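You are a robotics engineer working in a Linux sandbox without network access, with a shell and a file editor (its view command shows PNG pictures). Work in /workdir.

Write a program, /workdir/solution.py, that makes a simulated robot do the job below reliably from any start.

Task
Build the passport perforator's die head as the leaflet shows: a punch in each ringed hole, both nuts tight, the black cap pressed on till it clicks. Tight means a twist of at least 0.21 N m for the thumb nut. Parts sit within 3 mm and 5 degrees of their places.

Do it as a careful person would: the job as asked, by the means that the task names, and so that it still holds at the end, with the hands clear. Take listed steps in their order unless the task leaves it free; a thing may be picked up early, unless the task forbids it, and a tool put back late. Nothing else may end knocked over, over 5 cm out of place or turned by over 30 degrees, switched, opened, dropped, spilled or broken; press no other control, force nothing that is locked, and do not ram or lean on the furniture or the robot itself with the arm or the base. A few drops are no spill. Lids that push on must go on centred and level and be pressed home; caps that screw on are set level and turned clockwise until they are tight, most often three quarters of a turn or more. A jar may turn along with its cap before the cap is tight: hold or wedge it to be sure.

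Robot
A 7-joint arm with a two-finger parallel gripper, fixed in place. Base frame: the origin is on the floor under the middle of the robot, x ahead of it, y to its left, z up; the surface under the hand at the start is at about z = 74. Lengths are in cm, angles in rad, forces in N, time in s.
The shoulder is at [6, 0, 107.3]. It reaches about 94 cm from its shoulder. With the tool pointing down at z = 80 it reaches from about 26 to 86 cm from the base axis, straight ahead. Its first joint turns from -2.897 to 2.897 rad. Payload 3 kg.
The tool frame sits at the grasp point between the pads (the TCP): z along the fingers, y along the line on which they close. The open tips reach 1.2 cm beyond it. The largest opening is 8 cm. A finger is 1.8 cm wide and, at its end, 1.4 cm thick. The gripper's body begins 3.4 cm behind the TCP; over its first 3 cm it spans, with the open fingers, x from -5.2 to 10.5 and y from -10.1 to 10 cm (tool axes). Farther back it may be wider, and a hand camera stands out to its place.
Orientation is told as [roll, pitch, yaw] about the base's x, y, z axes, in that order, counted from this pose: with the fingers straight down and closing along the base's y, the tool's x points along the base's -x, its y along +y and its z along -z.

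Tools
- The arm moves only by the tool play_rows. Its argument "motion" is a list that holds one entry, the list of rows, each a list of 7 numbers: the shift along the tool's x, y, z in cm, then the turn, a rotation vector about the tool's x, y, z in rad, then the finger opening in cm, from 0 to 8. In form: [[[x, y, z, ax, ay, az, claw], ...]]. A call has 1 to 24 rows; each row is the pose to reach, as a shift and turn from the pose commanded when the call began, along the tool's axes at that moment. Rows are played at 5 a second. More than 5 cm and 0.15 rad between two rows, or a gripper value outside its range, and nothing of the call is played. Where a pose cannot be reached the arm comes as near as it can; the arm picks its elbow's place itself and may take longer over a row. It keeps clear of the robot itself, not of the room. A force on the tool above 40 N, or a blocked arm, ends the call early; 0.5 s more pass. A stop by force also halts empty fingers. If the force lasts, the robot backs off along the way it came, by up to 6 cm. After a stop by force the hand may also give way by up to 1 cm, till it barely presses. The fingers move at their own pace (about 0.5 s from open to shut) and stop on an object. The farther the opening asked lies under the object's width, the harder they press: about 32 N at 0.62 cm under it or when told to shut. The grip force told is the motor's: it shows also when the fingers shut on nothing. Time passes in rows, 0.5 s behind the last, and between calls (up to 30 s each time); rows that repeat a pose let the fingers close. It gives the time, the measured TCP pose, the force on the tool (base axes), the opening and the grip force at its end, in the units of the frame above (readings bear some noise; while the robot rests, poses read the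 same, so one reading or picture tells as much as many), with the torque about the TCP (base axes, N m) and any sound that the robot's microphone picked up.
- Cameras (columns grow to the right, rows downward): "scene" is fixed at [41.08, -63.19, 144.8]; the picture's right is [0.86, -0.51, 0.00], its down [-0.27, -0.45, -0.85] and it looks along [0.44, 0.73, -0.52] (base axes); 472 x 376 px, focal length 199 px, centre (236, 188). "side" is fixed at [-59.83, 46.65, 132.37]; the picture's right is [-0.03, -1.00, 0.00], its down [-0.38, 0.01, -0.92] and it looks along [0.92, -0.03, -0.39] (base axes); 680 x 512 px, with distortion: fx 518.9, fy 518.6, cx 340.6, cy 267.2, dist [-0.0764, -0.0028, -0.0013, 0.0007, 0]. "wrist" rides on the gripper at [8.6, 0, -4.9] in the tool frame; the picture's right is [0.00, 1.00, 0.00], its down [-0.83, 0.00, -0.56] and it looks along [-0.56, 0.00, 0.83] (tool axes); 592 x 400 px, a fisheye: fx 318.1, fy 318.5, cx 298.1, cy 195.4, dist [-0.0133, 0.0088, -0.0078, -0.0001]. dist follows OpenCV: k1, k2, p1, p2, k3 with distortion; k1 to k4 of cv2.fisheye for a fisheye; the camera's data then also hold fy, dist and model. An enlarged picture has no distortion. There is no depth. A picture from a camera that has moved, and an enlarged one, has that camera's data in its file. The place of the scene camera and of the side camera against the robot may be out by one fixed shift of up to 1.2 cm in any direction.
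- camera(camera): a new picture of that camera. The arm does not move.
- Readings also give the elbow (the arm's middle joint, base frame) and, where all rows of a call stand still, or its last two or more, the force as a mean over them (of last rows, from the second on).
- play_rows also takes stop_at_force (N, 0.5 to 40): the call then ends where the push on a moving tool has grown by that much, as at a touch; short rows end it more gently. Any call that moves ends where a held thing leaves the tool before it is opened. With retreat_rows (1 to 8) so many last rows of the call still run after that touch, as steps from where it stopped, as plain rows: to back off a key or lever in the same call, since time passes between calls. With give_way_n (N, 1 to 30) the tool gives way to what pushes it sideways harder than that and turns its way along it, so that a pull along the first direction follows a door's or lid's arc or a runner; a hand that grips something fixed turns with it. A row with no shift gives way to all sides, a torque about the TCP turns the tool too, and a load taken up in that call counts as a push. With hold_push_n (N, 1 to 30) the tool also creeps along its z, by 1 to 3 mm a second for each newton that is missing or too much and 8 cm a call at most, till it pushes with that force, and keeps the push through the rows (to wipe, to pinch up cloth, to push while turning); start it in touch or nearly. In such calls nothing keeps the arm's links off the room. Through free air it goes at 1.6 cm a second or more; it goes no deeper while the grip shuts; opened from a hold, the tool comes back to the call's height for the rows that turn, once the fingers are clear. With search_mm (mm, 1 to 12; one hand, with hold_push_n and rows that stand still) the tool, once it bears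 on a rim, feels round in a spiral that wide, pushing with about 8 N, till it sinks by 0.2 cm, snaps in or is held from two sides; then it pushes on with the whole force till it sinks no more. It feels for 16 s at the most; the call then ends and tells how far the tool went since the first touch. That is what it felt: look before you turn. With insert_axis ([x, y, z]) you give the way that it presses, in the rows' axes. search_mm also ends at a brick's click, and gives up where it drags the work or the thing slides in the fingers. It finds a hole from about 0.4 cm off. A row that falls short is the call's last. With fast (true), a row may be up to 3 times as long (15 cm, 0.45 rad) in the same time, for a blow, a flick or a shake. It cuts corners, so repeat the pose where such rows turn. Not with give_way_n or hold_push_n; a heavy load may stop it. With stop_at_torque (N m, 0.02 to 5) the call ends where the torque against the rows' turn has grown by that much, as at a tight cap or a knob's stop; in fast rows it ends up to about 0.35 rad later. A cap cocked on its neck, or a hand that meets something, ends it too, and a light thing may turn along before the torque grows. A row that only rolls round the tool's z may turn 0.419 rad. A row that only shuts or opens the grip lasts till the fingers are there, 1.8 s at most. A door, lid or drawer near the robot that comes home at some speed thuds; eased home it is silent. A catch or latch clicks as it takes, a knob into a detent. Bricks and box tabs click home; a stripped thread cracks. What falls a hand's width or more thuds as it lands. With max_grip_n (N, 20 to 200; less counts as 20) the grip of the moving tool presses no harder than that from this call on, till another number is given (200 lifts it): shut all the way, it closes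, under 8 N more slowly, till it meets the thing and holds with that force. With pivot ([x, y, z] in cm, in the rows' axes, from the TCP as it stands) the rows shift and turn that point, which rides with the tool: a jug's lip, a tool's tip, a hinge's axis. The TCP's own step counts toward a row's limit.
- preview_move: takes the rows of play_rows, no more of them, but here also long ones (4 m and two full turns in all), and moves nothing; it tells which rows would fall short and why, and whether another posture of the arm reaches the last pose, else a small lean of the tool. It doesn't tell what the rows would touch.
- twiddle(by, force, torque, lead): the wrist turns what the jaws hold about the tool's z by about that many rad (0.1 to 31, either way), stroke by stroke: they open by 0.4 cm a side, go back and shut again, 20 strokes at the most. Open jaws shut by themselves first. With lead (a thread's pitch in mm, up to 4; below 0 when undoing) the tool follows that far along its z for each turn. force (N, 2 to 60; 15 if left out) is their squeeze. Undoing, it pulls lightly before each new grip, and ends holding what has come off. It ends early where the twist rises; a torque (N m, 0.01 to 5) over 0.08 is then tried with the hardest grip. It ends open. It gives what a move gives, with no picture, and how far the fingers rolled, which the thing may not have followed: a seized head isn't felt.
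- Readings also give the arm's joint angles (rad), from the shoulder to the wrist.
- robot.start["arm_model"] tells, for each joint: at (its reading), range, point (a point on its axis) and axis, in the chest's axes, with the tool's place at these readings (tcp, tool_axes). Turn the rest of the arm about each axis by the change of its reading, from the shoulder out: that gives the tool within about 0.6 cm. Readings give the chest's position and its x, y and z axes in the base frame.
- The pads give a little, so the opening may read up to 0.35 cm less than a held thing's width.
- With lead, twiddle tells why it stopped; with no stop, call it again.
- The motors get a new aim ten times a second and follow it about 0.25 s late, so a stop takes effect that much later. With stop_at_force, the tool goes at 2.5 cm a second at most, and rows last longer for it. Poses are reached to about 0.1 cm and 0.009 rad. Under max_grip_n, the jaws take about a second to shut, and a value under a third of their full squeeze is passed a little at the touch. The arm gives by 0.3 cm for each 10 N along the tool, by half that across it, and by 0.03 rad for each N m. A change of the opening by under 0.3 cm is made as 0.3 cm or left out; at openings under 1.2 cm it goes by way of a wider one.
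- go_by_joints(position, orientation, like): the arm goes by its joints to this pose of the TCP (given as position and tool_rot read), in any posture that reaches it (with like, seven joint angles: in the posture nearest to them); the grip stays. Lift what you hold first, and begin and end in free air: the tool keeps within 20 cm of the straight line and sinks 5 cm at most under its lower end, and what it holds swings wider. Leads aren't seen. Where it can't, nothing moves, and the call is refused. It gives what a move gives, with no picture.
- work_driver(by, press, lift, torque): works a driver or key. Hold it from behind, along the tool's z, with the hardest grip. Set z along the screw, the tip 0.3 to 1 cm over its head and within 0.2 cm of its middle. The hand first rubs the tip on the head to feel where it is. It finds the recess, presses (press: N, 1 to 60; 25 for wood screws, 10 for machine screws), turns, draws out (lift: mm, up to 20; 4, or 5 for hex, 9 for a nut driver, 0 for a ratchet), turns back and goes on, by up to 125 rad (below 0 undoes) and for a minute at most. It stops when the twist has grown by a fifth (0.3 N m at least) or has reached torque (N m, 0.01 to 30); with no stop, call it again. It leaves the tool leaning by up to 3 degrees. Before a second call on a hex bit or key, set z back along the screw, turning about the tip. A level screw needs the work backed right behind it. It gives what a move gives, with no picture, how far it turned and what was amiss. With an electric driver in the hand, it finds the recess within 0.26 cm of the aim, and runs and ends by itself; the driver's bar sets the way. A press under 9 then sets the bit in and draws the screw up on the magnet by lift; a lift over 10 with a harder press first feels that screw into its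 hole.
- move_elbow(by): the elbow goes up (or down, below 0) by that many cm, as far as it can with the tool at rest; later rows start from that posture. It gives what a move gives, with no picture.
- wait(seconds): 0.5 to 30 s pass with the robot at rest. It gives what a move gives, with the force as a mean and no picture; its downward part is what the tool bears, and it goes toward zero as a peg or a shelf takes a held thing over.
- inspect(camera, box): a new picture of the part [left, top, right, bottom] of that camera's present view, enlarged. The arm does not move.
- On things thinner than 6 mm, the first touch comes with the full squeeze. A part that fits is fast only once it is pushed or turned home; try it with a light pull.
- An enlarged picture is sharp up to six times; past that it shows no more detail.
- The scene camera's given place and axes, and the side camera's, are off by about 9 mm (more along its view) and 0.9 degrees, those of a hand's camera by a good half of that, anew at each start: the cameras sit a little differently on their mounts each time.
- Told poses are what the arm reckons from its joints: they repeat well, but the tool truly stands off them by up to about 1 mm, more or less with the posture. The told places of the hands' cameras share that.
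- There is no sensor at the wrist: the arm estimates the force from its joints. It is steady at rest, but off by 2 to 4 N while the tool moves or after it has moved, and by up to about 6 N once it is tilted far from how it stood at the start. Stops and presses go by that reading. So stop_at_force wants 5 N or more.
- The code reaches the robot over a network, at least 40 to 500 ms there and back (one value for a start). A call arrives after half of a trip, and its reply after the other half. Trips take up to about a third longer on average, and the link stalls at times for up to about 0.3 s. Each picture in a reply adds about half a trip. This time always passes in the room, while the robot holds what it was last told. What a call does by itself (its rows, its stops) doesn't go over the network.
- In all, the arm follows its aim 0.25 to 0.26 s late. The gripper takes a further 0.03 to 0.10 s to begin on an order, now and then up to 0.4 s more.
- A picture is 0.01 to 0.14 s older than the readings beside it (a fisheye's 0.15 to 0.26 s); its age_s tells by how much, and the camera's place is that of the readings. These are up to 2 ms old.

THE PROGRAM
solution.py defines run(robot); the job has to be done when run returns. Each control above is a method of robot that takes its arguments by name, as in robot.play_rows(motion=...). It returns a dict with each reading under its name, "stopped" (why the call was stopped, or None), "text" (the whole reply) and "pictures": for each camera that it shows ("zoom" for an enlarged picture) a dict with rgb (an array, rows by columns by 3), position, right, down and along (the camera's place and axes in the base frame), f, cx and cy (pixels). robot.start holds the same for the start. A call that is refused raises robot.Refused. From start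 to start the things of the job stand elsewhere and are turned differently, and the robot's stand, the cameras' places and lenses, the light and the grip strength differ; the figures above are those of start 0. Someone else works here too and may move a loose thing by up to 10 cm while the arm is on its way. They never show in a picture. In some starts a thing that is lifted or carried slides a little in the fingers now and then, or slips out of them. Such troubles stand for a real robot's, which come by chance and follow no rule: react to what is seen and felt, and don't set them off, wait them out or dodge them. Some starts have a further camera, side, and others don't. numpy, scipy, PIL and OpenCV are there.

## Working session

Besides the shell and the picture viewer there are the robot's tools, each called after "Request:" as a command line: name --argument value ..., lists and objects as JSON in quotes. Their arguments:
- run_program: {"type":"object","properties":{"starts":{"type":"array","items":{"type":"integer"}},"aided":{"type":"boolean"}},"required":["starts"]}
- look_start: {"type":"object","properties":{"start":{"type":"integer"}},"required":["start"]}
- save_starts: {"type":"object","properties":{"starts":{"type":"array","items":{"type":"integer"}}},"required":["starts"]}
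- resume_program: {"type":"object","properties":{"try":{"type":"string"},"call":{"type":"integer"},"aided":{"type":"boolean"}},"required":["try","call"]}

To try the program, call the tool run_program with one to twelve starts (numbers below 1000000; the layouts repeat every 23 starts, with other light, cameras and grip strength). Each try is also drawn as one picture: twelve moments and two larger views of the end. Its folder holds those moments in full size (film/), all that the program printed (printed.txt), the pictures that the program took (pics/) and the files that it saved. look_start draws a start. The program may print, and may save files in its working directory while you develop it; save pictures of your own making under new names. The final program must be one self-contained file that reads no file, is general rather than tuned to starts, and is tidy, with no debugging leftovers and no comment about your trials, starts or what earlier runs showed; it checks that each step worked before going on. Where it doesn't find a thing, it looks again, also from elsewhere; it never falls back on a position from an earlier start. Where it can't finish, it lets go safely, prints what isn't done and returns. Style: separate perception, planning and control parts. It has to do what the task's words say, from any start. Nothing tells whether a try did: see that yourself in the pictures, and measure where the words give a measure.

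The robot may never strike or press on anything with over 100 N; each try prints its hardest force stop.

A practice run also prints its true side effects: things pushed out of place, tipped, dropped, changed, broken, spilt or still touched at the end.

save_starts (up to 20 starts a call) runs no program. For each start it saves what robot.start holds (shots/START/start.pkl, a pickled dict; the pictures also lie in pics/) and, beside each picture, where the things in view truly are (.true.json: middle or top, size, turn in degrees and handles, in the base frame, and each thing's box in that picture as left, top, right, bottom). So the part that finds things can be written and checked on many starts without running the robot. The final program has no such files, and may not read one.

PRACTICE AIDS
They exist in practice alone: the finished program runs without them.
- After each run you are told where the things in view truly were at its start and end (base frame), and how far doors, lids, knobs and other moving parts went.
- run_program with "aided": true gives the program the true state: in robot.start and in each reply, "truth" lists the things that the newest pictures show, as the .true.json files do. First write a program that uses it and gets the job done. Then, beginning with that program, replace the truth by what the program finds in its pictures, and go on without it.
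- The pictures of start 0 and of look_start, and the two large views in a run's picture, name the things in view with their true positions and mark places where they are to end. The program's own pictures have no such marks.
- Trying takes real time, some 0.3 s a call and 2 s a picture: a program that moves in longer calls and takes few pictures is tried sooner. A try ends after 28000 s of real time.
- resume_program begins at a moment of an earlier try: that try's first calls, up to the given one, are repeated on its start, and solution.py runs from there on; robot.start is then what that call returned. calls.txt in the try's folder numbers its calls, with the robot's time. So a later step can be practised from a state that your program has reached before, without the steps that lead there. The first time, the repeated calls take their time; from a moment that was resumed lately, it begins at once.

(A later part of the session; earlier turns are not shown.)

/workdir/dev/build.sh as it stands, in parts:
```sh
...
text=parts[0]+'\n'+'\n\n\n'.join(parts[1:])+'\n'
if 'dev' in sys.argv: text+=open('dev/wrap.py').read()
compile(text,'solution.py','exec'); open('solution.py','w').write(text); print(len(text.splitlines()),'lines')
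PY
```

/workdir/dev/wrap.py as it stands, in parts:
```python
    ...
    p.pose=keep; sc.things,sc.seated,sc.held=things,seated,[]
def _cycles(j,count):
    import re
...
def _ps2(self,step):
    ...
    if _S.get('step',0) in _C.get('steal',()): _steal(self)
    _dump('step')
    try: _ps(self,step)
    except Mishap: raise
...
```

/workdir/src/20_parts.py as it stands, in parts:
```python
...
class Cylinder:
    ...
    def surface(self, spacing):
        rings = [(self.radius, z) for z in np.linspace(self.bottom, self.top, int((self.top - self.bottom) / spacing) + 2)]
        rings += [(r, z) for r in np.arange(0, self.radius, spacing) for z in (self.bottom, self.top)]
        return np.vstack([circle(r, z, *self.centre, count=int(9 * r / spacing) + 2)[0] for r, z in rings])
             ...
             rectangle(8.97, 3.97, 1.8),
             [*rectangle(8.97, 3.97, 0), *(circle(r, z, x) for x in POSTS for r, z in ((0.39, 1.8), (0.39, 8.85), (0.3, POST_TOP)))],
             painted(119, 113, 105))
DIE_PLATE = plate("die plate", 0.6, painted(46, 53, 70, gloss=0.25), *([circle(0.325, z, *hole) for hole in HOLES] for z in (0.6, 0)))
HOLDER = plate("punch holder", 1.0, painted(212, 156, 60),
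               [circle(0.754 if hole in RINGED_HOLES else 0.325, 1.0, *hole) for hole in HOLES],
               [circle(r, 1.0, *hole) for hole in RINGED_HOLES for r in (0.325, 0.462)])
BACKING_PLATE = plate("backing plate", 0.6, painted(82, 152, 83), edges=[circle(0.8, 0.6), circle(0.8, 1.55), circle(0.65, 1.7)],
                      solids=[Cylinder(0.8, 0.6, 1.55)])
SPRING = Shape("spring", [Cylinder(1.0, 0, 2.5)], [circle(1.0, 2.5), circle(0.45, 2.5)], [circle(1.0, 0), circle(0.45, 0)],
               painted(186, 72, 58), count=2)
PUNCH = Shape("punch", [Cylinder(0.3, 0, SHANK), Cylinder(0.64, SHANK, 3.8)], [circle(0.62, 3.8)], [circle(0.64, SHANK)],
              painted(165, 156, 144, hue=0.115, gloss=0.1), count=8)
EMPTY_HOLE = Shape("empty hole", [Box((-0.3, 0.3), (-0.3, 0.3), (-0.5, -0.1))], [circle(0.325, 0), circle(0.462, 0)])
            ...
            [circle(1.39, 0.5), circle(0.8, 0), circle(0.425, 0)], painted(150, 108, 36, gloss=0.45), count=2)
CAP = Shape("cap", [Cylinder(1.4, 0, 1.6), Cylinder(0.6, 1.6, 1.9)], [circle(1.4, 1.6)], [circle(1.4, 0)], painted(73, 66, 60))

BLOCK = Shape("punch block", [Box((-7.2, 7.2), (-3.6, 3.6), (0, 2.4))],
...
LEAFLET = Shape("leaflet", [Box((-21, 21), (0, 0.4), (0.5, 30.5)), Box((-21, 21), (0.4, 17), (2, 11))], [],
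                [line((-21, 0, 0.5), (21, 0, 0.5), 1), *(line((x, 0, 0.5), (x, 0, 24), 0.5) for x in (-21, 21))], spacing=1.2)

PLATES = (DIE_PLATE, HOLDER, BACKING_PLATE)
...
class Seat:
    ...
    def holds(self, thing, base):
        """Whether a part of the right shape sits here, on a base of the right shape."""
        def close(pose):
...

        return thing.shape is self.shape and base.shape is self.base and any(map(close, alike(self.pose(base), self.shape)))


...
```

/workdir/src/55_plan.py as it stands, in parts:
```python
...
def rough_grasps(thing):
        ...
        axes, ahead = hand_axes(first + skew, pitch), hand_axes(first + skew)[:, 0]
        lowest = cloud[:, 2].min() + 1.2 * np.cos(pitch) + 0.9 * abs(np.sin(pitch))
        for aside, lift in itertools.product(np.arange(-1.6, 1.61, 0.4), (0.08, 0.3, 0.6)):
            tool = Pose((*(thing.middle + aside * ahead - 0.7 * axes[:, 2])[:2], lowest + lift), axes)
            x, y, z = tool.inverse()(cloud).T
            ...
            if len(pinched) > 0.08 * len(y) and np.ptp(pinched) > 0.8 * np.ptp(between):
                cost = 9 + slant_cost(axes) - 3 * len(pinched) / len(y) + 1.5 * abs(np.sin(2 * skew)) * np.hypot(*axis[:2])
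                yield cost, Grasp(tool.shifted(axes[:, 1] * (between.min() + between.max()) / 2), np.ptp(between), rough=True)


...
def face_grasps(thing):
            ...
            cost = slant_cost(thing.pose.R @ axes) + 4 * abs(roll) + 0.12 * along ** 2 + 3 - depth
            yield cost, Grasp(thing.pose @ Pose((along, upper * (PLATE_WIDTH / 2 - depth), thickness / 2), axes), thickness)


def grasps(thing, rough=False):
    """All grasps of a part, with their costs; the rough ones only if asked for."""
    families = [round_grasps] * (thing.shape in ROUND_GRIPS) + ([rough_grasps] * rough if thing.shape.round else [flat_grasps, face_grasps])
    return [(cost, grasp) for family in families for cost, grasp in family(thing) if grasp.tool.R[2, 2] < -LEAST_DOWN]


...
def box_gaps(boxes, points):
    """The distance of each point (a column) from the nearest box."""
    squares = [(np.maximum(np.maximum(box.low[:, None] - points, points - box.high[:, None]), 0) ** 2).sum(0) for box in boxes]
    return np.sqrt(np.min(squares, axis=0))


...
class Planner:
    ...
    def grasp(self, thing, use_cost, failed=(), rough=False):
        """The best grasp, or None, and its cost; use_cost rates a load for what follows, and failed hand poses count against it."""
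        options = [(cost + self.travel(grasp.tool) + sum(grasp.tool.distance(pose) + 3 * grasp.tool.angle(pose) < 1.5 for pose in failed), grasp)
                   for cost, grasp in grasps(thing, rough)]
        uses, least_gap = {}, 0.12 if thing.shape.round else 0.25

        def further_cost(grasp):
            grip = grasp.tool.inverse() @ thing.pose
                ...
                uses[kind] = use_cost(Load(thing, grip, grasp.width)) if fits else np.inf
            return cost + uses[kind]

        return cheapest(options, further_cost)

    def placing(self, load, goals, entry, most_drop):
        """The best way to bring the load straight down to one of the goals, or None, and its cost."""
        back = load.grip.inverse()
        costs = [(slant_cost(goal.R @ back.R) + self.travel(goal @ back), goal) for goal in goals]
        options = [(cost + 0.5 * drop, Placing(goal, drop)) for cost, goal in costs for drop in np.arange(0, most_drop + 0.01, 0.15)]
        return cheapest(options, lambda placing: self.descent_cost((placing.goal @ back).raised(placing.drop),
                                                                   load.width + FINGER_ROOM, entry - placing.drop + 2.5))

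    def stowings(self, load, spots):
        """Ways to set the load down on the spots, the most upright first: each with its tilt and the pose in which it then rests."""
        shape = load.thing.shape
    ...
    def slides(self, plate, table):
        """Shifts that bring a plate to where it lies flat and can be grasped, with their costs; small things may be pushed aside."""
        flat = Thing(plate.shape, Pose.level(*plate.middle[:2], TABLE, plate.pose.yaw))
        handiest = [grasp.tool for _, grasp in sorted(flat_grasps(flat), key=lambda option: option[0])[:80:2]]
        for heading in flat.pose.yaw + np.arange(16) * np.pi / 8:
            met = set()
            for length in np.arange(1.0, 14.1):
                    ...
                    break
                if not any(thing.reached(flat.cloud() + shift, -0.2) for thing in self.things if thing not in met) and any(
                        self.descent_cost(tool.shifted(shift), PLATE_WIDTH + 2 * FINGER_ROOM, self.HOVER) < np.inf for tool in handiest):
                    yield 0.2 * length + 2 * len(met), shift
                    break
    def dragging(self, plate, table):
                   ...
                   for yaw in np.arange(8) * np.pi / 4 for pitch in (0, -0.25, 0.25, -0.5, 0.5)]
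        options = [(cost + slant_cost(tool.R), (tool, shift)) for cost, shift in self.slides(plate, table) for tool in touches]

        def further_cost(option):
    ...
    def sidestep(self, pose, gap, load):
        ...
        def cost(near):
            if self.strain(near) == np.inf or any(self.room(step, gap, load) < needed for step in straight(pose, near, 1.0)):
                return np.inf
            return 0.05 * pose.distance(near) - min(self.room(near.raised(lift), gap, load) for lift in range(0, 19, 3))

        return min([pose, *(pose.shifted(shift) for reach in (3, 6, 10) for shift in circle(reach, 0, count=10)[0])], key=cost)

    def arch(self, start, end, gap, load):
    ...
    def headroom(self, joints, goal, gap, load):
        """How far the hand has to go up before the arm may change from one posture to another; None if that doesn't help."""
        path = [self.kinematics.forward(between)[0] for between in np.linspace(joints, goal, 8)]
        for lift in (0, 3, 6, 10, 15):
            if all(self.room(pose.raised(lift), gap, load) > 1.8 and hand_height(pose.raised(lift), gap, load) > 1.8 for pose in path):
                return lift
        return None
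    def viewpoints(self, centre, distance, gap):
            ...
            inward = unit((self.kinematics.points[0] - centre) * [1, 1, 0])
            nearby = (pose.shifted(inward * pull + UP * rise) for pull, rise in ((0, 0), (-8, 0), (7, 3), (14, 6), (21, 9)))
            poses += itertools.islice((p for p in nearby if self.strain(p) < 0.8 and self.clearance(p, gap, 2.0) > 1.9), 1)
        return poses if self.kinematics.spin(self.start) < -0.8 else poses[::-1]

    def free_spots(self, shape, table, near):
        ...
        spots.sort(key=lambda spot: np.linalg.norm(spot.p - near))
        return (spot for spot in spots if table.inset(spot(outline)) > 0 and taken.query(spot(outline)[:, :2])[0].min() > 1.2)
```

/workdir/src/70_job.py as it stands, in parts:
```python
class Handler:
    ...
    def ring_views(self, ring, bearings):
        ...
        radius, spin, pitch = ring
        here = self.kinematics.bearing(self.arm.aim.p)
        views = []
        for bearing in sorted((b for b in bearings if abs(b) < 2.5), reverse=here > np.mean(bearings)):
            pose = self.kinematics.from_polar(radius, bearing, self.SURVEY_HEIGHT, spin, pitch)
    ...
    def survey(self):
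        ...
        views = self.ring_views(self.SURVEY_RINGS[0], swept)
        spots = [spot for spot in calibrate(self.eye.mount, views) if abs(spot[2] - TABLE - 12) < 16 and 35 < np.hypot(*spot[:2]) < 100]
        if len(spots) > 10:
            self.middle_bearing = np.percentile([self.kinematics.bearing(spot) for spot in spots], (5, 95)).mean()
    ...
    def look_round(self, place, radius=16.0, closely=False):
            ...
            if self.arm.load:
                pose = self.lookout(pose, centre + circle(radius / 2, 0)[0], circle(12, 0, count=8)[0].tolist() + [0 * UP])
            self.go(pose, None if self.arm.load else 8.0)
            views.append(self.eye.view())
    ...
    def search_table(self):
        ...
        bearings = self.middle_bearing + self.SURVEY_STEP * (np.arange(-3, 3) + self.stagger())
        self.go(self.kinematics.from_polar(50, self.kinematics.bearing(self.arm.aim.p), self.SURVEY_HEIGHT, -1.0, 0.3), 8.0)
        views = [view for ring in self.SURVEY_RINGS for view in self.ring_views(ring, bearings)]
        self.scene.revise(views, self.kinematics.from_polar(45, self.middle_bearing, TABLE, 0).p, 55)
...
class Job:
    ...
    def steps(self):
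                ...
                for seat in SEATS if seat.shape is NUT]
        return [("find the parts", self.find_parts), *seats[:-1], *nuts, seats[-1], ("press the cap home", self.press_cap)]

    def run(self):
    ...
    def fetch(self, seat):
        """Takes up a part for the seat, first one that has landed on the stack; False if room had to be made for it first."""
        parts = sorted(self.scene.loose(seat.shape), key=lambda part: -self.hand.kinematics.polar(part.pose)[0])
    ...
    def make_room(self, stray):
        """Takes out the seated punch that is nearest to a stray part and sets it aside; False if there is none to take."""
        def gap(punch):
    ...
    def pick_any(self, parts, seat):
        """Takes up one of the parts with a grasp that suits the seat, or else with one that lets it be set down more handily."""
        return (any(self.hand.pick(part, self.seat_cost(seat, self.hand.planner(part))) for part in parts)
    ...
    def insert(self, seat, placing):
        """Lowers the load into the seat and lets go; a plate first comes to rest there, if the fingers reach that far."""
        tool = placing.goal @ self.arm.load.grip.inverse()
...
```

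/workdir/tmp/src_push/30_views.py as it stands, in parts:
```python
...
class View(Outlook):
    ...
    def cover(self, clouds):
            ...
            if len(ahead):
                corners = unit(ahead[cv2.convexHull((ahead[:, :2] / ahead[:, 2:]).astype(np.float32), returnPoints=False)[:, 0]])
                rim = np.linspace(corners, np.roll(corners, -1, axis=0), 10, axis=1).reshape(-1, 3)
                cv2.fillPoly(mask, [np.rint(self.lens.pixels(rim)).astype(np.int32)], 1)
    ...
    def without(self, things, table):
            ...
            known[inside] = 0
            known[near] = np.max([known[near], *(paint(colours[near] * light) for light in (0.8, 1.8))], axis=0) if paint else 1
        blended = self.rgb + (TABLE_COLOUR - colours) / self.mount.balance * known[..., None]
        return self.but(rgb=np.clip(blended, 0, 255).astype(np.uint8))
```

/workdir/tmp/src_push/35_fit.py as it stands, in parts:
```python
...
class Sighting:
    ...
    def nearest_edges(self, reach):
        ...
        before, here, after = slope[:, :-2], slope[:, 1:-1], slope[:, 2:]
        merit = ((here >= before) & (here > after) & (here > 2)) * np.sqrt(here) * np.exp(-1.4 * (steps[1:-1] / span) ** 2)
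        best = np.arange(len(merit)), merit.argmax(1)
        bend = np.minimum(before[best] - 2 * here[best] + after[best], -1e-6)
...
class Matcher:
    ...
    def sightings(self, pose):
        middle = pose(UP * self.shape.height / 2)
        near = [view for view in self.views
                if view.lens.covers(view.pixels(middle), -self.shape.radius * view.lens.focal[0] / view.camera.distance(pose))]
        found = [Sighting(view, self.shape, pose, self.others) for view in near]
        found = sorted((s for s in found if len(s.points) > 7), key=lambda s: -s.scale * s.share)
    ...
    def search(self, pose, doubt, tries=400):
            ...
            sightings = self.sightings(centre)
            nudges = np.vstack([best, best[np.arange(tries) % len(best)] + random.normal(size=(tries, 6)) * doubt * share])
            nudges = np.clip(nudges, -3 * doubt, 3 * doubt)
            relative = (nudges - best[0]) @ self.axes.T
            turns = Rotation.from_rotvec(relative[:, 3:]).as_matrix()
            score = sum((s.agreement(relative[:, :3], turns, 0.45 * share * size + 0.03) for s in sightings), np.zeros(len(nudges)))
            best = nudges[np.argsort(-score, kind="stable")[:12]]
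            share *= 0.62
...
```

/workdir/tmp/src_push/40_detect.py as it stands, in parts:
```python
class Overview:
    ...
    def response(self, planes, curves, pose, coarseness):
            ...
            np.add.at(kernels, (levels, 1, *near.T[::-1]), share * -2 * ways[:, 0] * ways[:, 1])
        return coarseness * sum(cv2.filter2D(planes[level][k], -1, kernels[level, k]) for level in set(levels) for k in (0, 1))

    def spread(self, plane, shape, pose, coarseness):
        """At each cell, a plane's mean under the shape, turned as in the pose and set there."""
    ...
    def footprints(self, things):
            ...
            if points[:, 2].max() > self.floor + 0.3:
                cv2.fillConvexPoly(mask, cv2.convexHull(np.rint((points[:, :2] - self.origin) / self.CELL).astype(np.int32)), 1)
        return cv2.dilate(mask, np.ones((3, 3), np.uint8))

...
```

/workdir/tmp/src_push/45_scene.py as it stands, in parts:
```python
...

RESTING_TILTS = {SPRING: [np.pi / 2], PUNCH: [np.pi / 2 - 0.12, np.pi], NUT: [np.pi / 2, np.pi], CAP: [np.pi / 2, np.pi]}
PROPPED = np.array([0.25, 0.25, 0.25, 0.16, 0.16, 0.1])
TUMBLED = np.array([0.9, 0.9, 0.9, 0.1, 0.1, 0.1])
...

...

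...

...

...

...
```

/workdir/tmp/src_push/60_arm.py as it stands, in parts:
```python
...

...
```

```bash
cd /workdir && mkdir -p tmp/src_pre && cp src/* tmp/src_pre/ && cat > tmp/tidy1.py <<'E'
import sys; sys.path.insert(0,'/workdir/dev')
from ed import *
sub('src/20_parts.py',
("        rings = [(self.radius, z) for z in np.linspace(self.bottom, self.top, int((self.top - self.bottom) / spacing) + 2)]\n",
 "        heights = np.linspace(self.bottom, self.top, int((self.top - self.bottom) / spacing) + 2)\n        rings = [(self.radius, z) for z in heights]\n"),
("             [*rectangle(8.97, 3.97, 0), *(circle(r, z, x) for x in POSTS for r, z in ((0.39, 1.8), (0.39, 8.85), (0.3, POST_TOP)))],\n",
 "             [*rectangle(8.97, 3.97, 0),\n              *(circle(r, z, x) for x in POSTS for r, z in ((0.39, 1.8), (0.39, 8.85), (0.3, POST_TOP)))],\n"),
("gloss=0.25), *([circle(0.325, z, *hole)","gloss=0.25),\n                  *([circle(0.325, z, *hole)"),
("painted(82, 152, 83), edges=[circle(0.8, 0.6), circle(0.8, 1.55), circle(0.65, 1.7)],\n                      solids=",
 "painted(82, 152, 83),\n                      edges=[circle(0.8, 0.6), circle(0.8, 1.55), circle(0.65, 1.7)], solids="),
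("circle(0.45, 2.5)], [circle(1.0, 0), circle(0.45, 0)],\n               painted","circle(0.45, 2.5)],\n               [circle(1.0, 0), circle(0.45, 0)], painted"),
("[circle(0.62, 3.8)], [circle(0.64, SHANK)],\n              painted","[circle(0.62, 3.8)],\n              [circle(0.64, SHANK)], painted"),
("[circle(1.4, 0)], painted(73, 66, 60))","[circle(1.4, 0)],\n            painted(73, 66, 60))"),
("for x in (-21, 21))], spacing=1.2)","for x in (-21, 21))],\n                spacing=1.2)"),
("        return thing.shape is self.shape and base.shape is self.base and any(map(close, alike(self.pose(base), self.shape)))\n",
 "        matching = thing.shape is self.shape and base.shape is self.base\n        return matching and any(map(close, alike(self.pose(base), self.shape)))\n"),
('''"""Whether a part of the right shape sits here, on a base of the right shape."""''','''"""Whether the thing sits in this seat of the base."""'''))
sub('src/30_views.py',
("                corners = unit(ahead[cv2.convexHull((ahead[:, :2] / ahead[:, 2:]).astype(np.float32), returnPoints=False)[:, 0]])\n",
 "                hull = cv2.convexHull((ahead[:, :2] / ahead[:, 2:]).astype(np.float32), returnPoints=False)\n                corners = unit(ahead[hull[:, 0]])\n"),
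("            known[near] = np.max([known[near], *(paint(colours[near] * light) for light in (0.8, 1.8))], axis=0) if paint else 1\n",
 "            suits = np.maximum(paint(colours[near] * 0.8), paint(colours[near] * 1.8)) if paint else 1\n            known[near] = np.maximum(known[near], suits)\n"))
sub('src/35_fit.py',
("        merit = ((here >= before) & (here > after) & (here > 2)) * np.sqrt(here) * np.exp(-1.4 * (steps[1:-1] / span) ** 2)\n",
 "        peaks = (here >= before) & (here > after) & (here > 2)\n        merit = peaks * np.sqrt(here) * np.exp(-1.4 * (steps[1:-1] / span) ** 2)\n"),
("""        middle = pose(UP * self.shape.height / 2)
        near = [view for view in self.views
                if view.lens.covers(view.pixels(middle), -self.shape.radius * view.lens.focal[0] / view.camera.distance(pose))]
""","""        \"\"\"The best few sightings of the shape in a pose.\"\"\"
        middle, radius = pose(UP * self.shape.height / 2), self.shape.radius
        near = [view for view in self.views
                if view.lens.covers(view.pixels(middle), -radius * view.lens.focal[0] / view.camera.distance(pose))]
"""),
("""            nudges = np.vstack([best, best[np.arange(tries) % len(best)] + random.normal(size=(tries, 6)) * doubt * share])
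            nudges = np.clip(nudges, -3 * doubt, 3 * doubt)
""","""            scattered = best[np.arange(tries) % len(best)] + random.normal(size=(tries, 6)) * doubt * share
            nudges = np.clip(np.vstack([best, scattered]), -3 * doubt, 3 * doubt)
"""),
("            score = sum((s.agreement(relative[:, :3], turns, 0.45 * share * size + 0.03) for s in sightings), np.zeros(len(nudges)))\n",
 "            blur = 0.45 * share * size + 0.03\n            score = sum((s.agreement(relative[:, :3], turns, blur) for s in sightings), np.zeros(len(nudges)))\n"))
sub('src/40_detect.py',
("        return coarseness * sum(cv2.filter2D(planes[level][k], -1, kernels[level, k]) for level in set(levels) for k in (0, 1))\n",
 "        return coarseness * sum(cv2.filter2D(planes[level][k], -1, kernels[level, k])\n                                for level in set(levels) for k in (0, 1))\n"),
("                cv2.fillConvexPoly(mask, cv2.convexHull(np.rint((points[:, :2] - self.origin) / self.CELL).astype(np.int32)), 1)\n",
 "                cells = np.rint((points[:, :2] - self.origin) / self.CELL).astype(np.int32)\n                cv2.fillConvexPoly(mask, cv2.convexHull(cells), 1)\n"))
sub('src/45_scene.py',
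("np.pi], NUT: [np.pi / 2, np.pi], CAP:","np.pi],\n                 NUT: [np.pi / 2, np.pi], CAP:"),
("The pose of a shape tipped over by the tilt, with its middle over the origin and its lowest point level with it.","The pose of a shape tipped by the tilt, with its middle over the origin and its lowest point level with it."),
("The ways a shape may lie or stick in its floor, in groups of like ones, each with the edges that then show from above.","Groups of like ways in which a shape may lie or stick in its floor, each with the edges that show from above."),
("        like = (np.ptp(np.log((overview.colour + 8) / np.add(TABLE_COLOUR, 8)), axis=-1) < 0.16) & (overview.colour[..., 0] > 150)\n",
 "        off_hue = np.ptp(np.log((overview.colour + 8) / np.add(TABLE_COLOUR, 8)), axis=-1)\n        like = (off_hue < 0.16) & (overview.colour[..., 0] > 150)\n"),
("Adds things of a shape that is missing, in the best possible of the rated poses; a doubtful one becomes a hint.","Adds missing things in the best possible of the rated poses; a doubtful one becomes a hint."),
("""            if rating > HINT_RATING and self.lacking(shape) and not sunk(thing) and not any(overlap(thing, t) for t in self.things):
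                if rating < LEAST_RATING:
                    self.hints[shape] = thing.middle
                    return
                self.things = self.things + [thing]
""","""            if rating <= HINT_RATING or not self.lacking(shape):
                return
            if sunk(thing) or any(overlap(thing, other) for other in self.things):
                continue
            if rating < LEAST_RATING:
                self.hints[shape] = thing.middle
                return
            self.things = self.things + [thing]
"""),
("        fits = [fit for paint, pose in roughs[:6 + 6 * self.lacking(shape)] if paint > 0.1 for fit in fallen_fits(matcher, pose)]\n",
 "        likely = [pose for paint, pose in roughs[:6 + 6 * self.lacking(shape)] if paint > 0.1]\n        fits = [fit for pose in likely for fit in fallen_fits(matcher, pose)]\n"),
("        tops = [thing for thing in self.things if not thing.shape.round and thing.shape is not LEAFLET and self.in_sight(thing, views, 0.2)]\n",
 "        tops = [thing for thing in self.things\n                if not thing.shape.round and thing.shape is not LEAFLET and self.in_sight(thing, views, 0.2)]\n"),
("thing.cloud().max(0)[:2] + 4, floor=floor) for thing, floor in floors]","thing.cloud().max(0)[:2] + 4, floor=floor)\n                for thing, floor in floors]"),
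("for base in self.stack() if seat.shape is shape and","for base in self.stack()\n                if seat.shape is shape and"),
("""        for pose, rating in sorted((matcher.fit(rough, usual_doubt(SHOE, rough)) for rough in roughs), key=lambda fit: fit[1]):
            if rating > LEAST_RATING:
                self.move_stack(self.stack()[0], pose)
""","""        fits = [matcher.fit(rough, usual_doubt(SHOE, rough)) for rough in roughs]
        pose, rating = max(fits, key=lambda fit: fit[1], default=(None, 0))
        if rating > LEAST_RATING:
            self.move_stack(self.stack()[0], pose)
"""),
("        return Matcher(thing.shape, views, self.others(thing)).fit(thing.pose, usual_doubt(thing.shape, thing.pose) / 2)[1] > 0.15\n",
 "        matcher = Matcher(thing.shape, views, self.others(thing))\n        return matcher.fit(thing.pose, usual_doubt(thing.shape, thing.pose) / 2)[1] > 0.15\n"),
("""            _, empty = Matcher(EMPTY_HOLE, views, self.others(part)).fit(part.pose.raised(SHANK), (0.04, 0.04, 0, 0, 0, 0))
            _, filled = Matcher(PUNCH, views, self.others(part)).fit(part.pose,""","""            others = self.others(part)
            _, empty = Matcher(EMPTY_HOLE, views, others).fit(part.pose.raised(SHANK), (0.04, 0.04, 0, 0, 0, 0))
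            _, filled = Matcher(PUNCH, views, others).fit(part.pose,"""))
sub('src/55_plan.py',
("""        lowest = cloud[:, 2].min() + 1.2 * np.cos(pitch) + 0.9 * abs(np.sin(pitch))
""","""        lowest = cloud[:, 2].min() + 1.2 * np.cos(pitch) + 0.9 * abs(np.sin(pitch))
        cost = 9 + slant_cost(axes) + 1.5 * abs(np.sin(2 * skew)) * np.hypot(*axis[:2])
"""),
("""                cost = 9 + slant_cost(axes) - 3 * len(pinched) / len(y) + 1.5 * abs(np.sin(2 * skew)) * np.hypot(*axis[:2])
                yield cost, Grasp(tool.shifted(axes[:, 1] * (between.min() + between.max()) / 2), np.ptp(between), rough=True)
""","""                centred = tool.shifted(axes[:, 1] * (between.min() + between.max()) / 2)
                yield cost - 3 * len(pinched) / len(y), Grasp(centred, np.ptp(between), rough=True)
"""),
("            yield cost, Grasp(thing.pose @ Pose((along, upper * (PLATE_WIDTH / 2 - depth), thickness / 2), axes), thickness)\n",
 "            place = (along, upper * (PLATE_WIDTH / 2 - depth), thickness / 2)\n            yield cost, Grasp(thing.pose @ Pose(place, axes), thickness)\n"),
("    families = [round_grasps] * (thing.shape in ROUND_GRIPS) + ([rough_grasps] * rough if thing.shape.round else [flat_grasps, face_grasps])\n",
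 "    families = [round_grasps] * (thing.shape in ROUND_GRIPS)\n    families += [rough_grasps] * rough if thing.shape.round else [flat_grasps, face_grasps]\n"),
("""    squares = [(np.maximum(np.maximum(box.low[:, None] - points, points - box.high[:, None]), 0) ** 2).sum(0) for box in boxes]
    return np.sqrt(np.min(squares, axis=0))
""","""    beyond = (np.maximum(box.low[:, None] - points, points - box.high[:, None]) for box in boxes)
    return np.sqrt(np.min([(np.maximum(way, 0) ** 2).sum(0) for way in beyond], axis=0))
"""),
('''        """The best grasp, or None, and its cost; use_cost rates a load for what follows, and failed hand poses count against it."""
        options = [(cost + self.travel(grasp.tool) + sum(grasp.tool.distance(pose) + 3 * grasp.tool.angle(pose) < 1.5 for pose in failed), grasp)
                   for cost, grasp in grasps(thing, rough)]
        uses, least_gap = {}, 0.12 if thing.shape.round else 0.25

''','''        """The best grasp, or None, and its cost.

        use_cost rates a load for what follows; hand poses that have failed count against like ones.
        """
        uses, least_gap = {}, 0.12 if thing.shape.round else 0.25

        def failures(tool):
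            return sum(tool.distance(pose) + 3 * tool.angle(pose) < 1.5 for pose in failed)

'''),
("""            return cost + uses[kind]

""","""            return cost + uses[kind]

        options = [(cost + self.travel(g.tool) + failures(g.tool), g) for cost, g in grasps(thing, rough)]
"""),
("""        back = load.grip.inverse()
""","""        back, gap = load.grip.inverse(), load.width + FINGER_ROOM

        def further_cost(placing):
            return self.descent_cost((placing.goal @ back).raised(placing.drop), gap, entry - placing.drop + 2.5)

"""),
("""        options = [(cost + 0.5 * drop, Placing(goal, drop)) for cost, goal in costs for drop in np.arange(0, most_drop + 0.01, 0.15)]
        return cheapest(options, lambda placing: self.descent_cost((placing.goal @ back).raised(placing.drop),
                                                                   load.width + FINGER_ROOM, entry - placing.drop + 2.5))
""","""        drops = np.arange(0, most_drop + 0.01, 0.15)
        options = [(cost + 0.5 * drop, Placing(goal, drop)) for cost, goal in costs for drop in drops]
        return cheapest(options, further_cost)
"""),
("Ways to set the load down on the spots, the most upright first: each with its tilt and the pose in which it then rests.","Ways to set the load down on the spots, the most upright first: each its tilt, placing and resting pose."),
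("Shifts that bring a plate to where it lies flat and can be grasped, with their costs; small things may be pushed aside.","Shifts after which a plate lies flat and can be grasped, with their costs; they may push small things."),
("""key=lambda option: option[0])[:80:2]]
""","""key=lambda option: option[0])[:80:2]]
        gap = PLATE_WIDTH + 2 * FINGER_ROOM
"""),
("""                if not any(thing.reached(flat.cloud() + shift, -0.2) for thing in self.things if thing not in met) and any(
                        self.descent_cost(tool.shifted(shift), PLATE_WIDTH + 2 * FINGER_ROOM, self.HOVER) < np.inf for tool in handiest):
""","""                free = not any(thing.reached(flat.cloud() + shift, -0.2) for thing in self.things if thing not in met)
                if free and any(self.descent_cost(tool.shifted(shift), gap, self.HOVER) < np.inf for tool in handiest):
"""),
("(tool, shift)) for cost, shift in self.slides(plate, table) for tool in touches]","(tool, shift))\n                   for cost, shift in self.slides(plate, table) for tool in touches]"),
("""            if self.strain(near) == np.inf or any(self.room(step, gap, load) < needed for step in straight(pose, near, 1.0)):
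""","""            steps = straight(pose, near, 1.0)
            if self.strain(near) == np.inf or any(self.room(step, gap, load) < needed for step in steps):
"""),
("        return min([pose, *(pose.shifted(shift) for reach in (3, 6, 10) for shift in circle(reach, 0, count=10)[0])], key=cost)\n",
 "        shifts = [shift for reach in (3, 6, 10) for shift in circle(reach, 0, count=10)[0]]\n        return min([pose, *map(pose.shifted, shifts)], key=cost)\n"),
("How far the hand has to go up before the arm may change from one posture to another; None if that doesn't help.","How far the hand has to go up before the arm may change its posture; None if that doesn't help."),
("            if all(self.room(pose.raised(lift), gap, load) > 1.8 and hand_height(pose.raised(lift), gap, load) > 1.8 for pose in path):\n",
 "            lifted = (pose.raised(lift) for pose in path)\n            if all(self.room(pose, gap, load) > 1.8 and hand_height(pose, gap, load) > 1.8 for pose in lifted):\n"),
("""            nearby = (pose.shifted(inward * pull + UP * rise) for pull, rise in ((0, 0), (-8, 0), (7, 3), (14, 6), (21, 9)))
            poses += itertools.islice((p for p in nearby if self.strain(p) < 0.8 and self.clearance(p, gap, 2.0) > 1.9), 1)
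""","""            for pull, rise in ((0, 0), (-8, 0), (7, 3), (14, 6), (21, 9)):
                near = pose.shifted(inward * pull + UP * rise)
                if self.strain(near) < 0.8 and self.clearance(near, gap, 2.0) > 1.9:
                    poses.append(near)
                    break
"""),
("        return (spot for spot in spots if table.inset(spot(outline)) > 0 and","        return (spot for spot in spots\n                if table.inset(spot(outline)) > 0 and"))
sub('src/60_arm.py',
("""        angles = Rotation.from_matrix(pose.R @ FINGERS_DOWN).as_euler("xyz")
""","""        angles = Rotation.from_matrix(pose.R @ FINGERS_DOWN).as_euler("xyz").tolist()
"""),("orientation=angles.tolist()","orientation=angles"),
("Goes straight toward a pose, slowly at last, till it is there or touches something; tells how far short it is.","Goes toward a pose, slowly at last, till it is there or touches something; tells how far short it is."),
("Feels down to a pose; False if something is in the way. As the force reading wavers, a touch has to come twice.","Feels down to a pose; False if something is in the way. As the force reading wavers, it tries twice."),
("""        start = self.aim
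        path = [start.nudged(np.array([reach * s * np.cos(16 * s), reach * s * np.sin(16 * s), -0.15, 0, 0, 0.01 * np.sin(25 * s)]))
                for s in np.linspace(0.05, 1, 20)]
        self.play(path + [start.raised(-0.15)], stop_at_force=25)
""","""        middle = self.aim.raised(-0.15)
        path = [middle.nudged([reach * s * np.cos(16 * s), reach * s * np.sin(16 * s), 0, 0, 0, 0.01 * np.sin(25 * s)])
                for s in np.linspace(0.05, 1, 20)]
        self.play(path + [middle], stop_at_force=25)
"""))
sub('src/70_job.py',
("calibrate(self.eye.mount, views) if abs(spot[2]","calibrate(self.eye.mount, views)\n                 if abs(spot[2]"),
("                pose = self.lookout(pose, centre + circle(radius / 2, 0)[0], circle(12, 0, count=8)[0].tolist() + [0 * UP])\n",
 "                pose = self.lookout(pose, centre + circle(radius / 2, 0)[0], [*circle(12, 0, count=8)[0], 0 * UP])\n"),
("        self.go(self.kinematics.from_polar(50, self.kinematics.bearing(self.arm.aim.p), self.SURVEY_HEIGHT, -1.0, 0.3), 8.0)\n",
 "        here = self.kinematics.bearing(self.arm.aim.p)\n        self.go(self.kinematics.from_polar(50, here, self.SURVEY_HEIGHT, -1.0, 0.3), 8.0)\n"),
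("""*nuts, seats[-1], ("press the cap home", self.press_cap)]""","""*nuts, seats[-1],\n                ("press the cap home", self.press_cap)]"""),
("Takes up a part for the seat, first one that has landed on the stack; False if room had to be made for it first.","Takes up a part for the seat, first one that has landed on the stack; False if it was only got free."),
("Takes out the seated punch that is nearest to a stray part and sets it aside; False if there is none to take.","Sets aside the seated punch that is nearest to a stray part; False if there is none to take."),
("Takes up one of the parts with a grasp that suits the seat, or else with one that lets it be set down more handily.","Takes up one of the parts, with a grasp that suits the seat or else to set it down more handily."),
("Lowers the load into the seat and lets go; a plate first comes to rest there, if the fingers reach that far.","Lowers the load into the seat and lets go; a plate first comes to rest there, if the fingers reach."))
E
python tmp/tidy1.py && dev/build.sh && awk 'length>120{print FILENAME":"FNR": "$0}' src/*; tail -n +15 tmp/o1
```

```text
2352 lines
14 | 32s | die plate c2.5 tilt0.13 sq0.00 p-0.00 d0.45 3s | punch c4.8 tilt0.00 sq0.00 p-0.39 d0.75 5s | backing plate c9.1 tilt0.03 sq0.00 p0.52 d0.00 6s
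15 | 16s | backing plate c1.3 tilt0.22 sq0.00 p0.00 d0.00 0s
```

```bash
cd /workdir && export OMP_NUM_THREADS=1 OPENBLAS_NUM_THREADS=1 && python - <<'E'
import sys; sys.path.insert(0,'dev')
from ed import *
sub('dev/wrap.py',('def _cycles(j,count):','''def _plant(j,mode):
    global release_tilts
    h,A,sc=j.hand,j.arm,j.scene; keep=release_tilts; shape={'nut':NUT,'cap':CAP}.get(mode,PUNCH)
    try:
        if mode=='corridor':
            if not any(h.pick(p,lambda L:0) for p in sc.loose(PUNCH) if p.pose.tilt<.1): return
            Lf=sc.all(LEAFLET)[0]; F=Pose.level(*Lf.pose.p,Lf.pose.yaw); x=np.clip(F.inverse()(sc.stack()[0].pose.p)[0]+_rng.uniform(-12,12),-19,19); P=h.planner(); at=F((x,-_rng.uniform(2.5,4.5),0))
            c=[Pose(at+z*UP,hand_axes(F.yaw+y,p)) for z in np.arange(4,14.) for p in(0,.2,-.2) for y in np.arange(4)*np.pi/2]
            t=next(t for t in c if P.descent_cost(t,2.5,6)<3 and P.room(t,2.5,A.load)>.4); h.go(t.raised(6)); A.descend(t); A.play([A.aim],2.6); A.load=None; sc.held=[]; A.move(t.raised(6)); _log('DROP corridor',F.inverse()(t.p)); h.recover(at)
        else:
            for tilt in RESTING_TILTS[shape]:
                p=max(sc.loose(shape),key=lambda t:t.pose.tilt); release_tilts=lambda s:[(tilt,tilt)]
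                if h.pick(p,h.stowing_cost(p)): h.set_aside(); h.look_round(p.middle,10)
            _log('DROP planted',mode,[_f(p) for p in sc.loose(shape) if p.pose.tilt>1])
    except Mishap as m: release_tilts=keep; h.recover(m.place)
    release_tilts=keep
def _cycles(j,count):'''),
("    _dump('step')\n","    if str(_S.get('step',0)) in _C.get('plant',{}): _plant(self,_C['plant'][str(_S.get('step',0))])\n    _dump('step')\n"))
E
cat tmp/c1.py; (timeout 400 python tmp/c1.py 036_start55 036_start51 2>&1 | cut -c1-200 | tail -12); sleep 120; tail -n +17 tmp/o1
```

```text
import sys; sys.path.insert(0,'/workdir/dev')
import lib
from corpus import *
G={}; _ac=Scene.accept
def ac(self,shape,rated):
    for p,r in rated: t=Thing(shape,p); e=err(t,G['T']); G['out'].append((shape.name,r,e is not None and np.linalg.norm(e)<.45,t))
    _ac(self,shape,rated)
Scene.accept=ac
for run in sys.argv[1:]:
    seen=set()
    for S in states(run):
        if len(S["views"])>9: continue
        sc,V,T,m=rebuild(run,S); known=[t for t in sc.things if t.pose.tilt<1 or t.shape is LEAFLET or err(t,T) is None or np.linalg.norm(err(t,T))<.5]
        sc.things=[t for t in known if not(t.shape is PUNCH and t.pose.tilt>1)]
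        U=unknown(sc,T); key=tuple(np.round([x['centre'] for x in U]).ravel())+tuple(np.round(S['centre']/5))
        if not sc.parts_missing() or key in seen: continue
        seen.add(key); G.update(T=T,out=[]); old=list(sc.things); t0=time.time(); sc.revise(V,S['centre'],S['radius']); o=sorted(G['out'],key=lambda x:-x[1])
        new=[t for t in sc.things if t not in old]
        print(run[4:],S['n'],'truth',*['%s/%d d%.0f'%(x['name'][-6:],x['tilt'],np.linalg.norm((x['centre']-S['centre'])[:2])) for x in U],'| T',*['%.2f'%x[1] for x in o if x[2]][:3],'| F',*['%.2f z%.1f'%(x[1],x[3].middle[2]-74) for x in o if not x[2]][:2],'| new',*['%.2f'%np.linalg.norm(err(t,T)) if err(t,T) is not None else t.shape.name for t in new],'%.0fs'%(time.time()-t0),flush=True)
start55 191 truth | T | F 0.83 z1.9 0.83 z1.9 | new punch 5s
start51 55 truth | T | F 1.17 z0.3 1.17 z0.3 | new die plate 6s
16 | 16s | backing plate c2.3 tilt0.13 sq0.00 p0.00 d0.00 1s
17 | 17s | die plate c2.8 tilt0.16 sq0.00 p-0.00 d0.30 5s | backing plate c1.8 tilt0.13 sq0.00 p-0.00 d0.00 0s
18 | 19s
19 | 27s | backing plate c6.9 tilt0.13 sq0.00 p0.60 d0.00 10s
20 | 24s | backing plate c5.0 tilt0.01 sq0.00 p0.00 d0.00 1s | thumb nut c4.1 tilt0.00 sq0.00 p0.52 d0.00 9s
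21 | 19s | die plate c7.0 tilt0.29 sq0.19 p-0.00 d1.50 4s
```

```bash
cd /workdir && python - <<'E'
import json
c={}
for s in (12,36,17,18,20): c[str(s)]={'plant':{'7':'corridor','9':'corridor'},'stop':13}
for s in (3,5): c[str(s)]={'plant':{'6':'head','14':'nut','20':'cap'}}
json.dump(c,open('dev/cfg.json','w'))
E
dev/build.sh dev; tail -1 tmp/o1; pgrep -af p1.py
```

```text
2517 lines
22 | 38s | die plate c5.0 tilt0.27 sq0.16 p-0.00 d1.35 14s | punch c3.3 tilt0.00 sq0.00 p0.39 d1.20 9s | backing plate c2.1 tilt0.23 sq0.00 p-0.00 d0.00 1s
```

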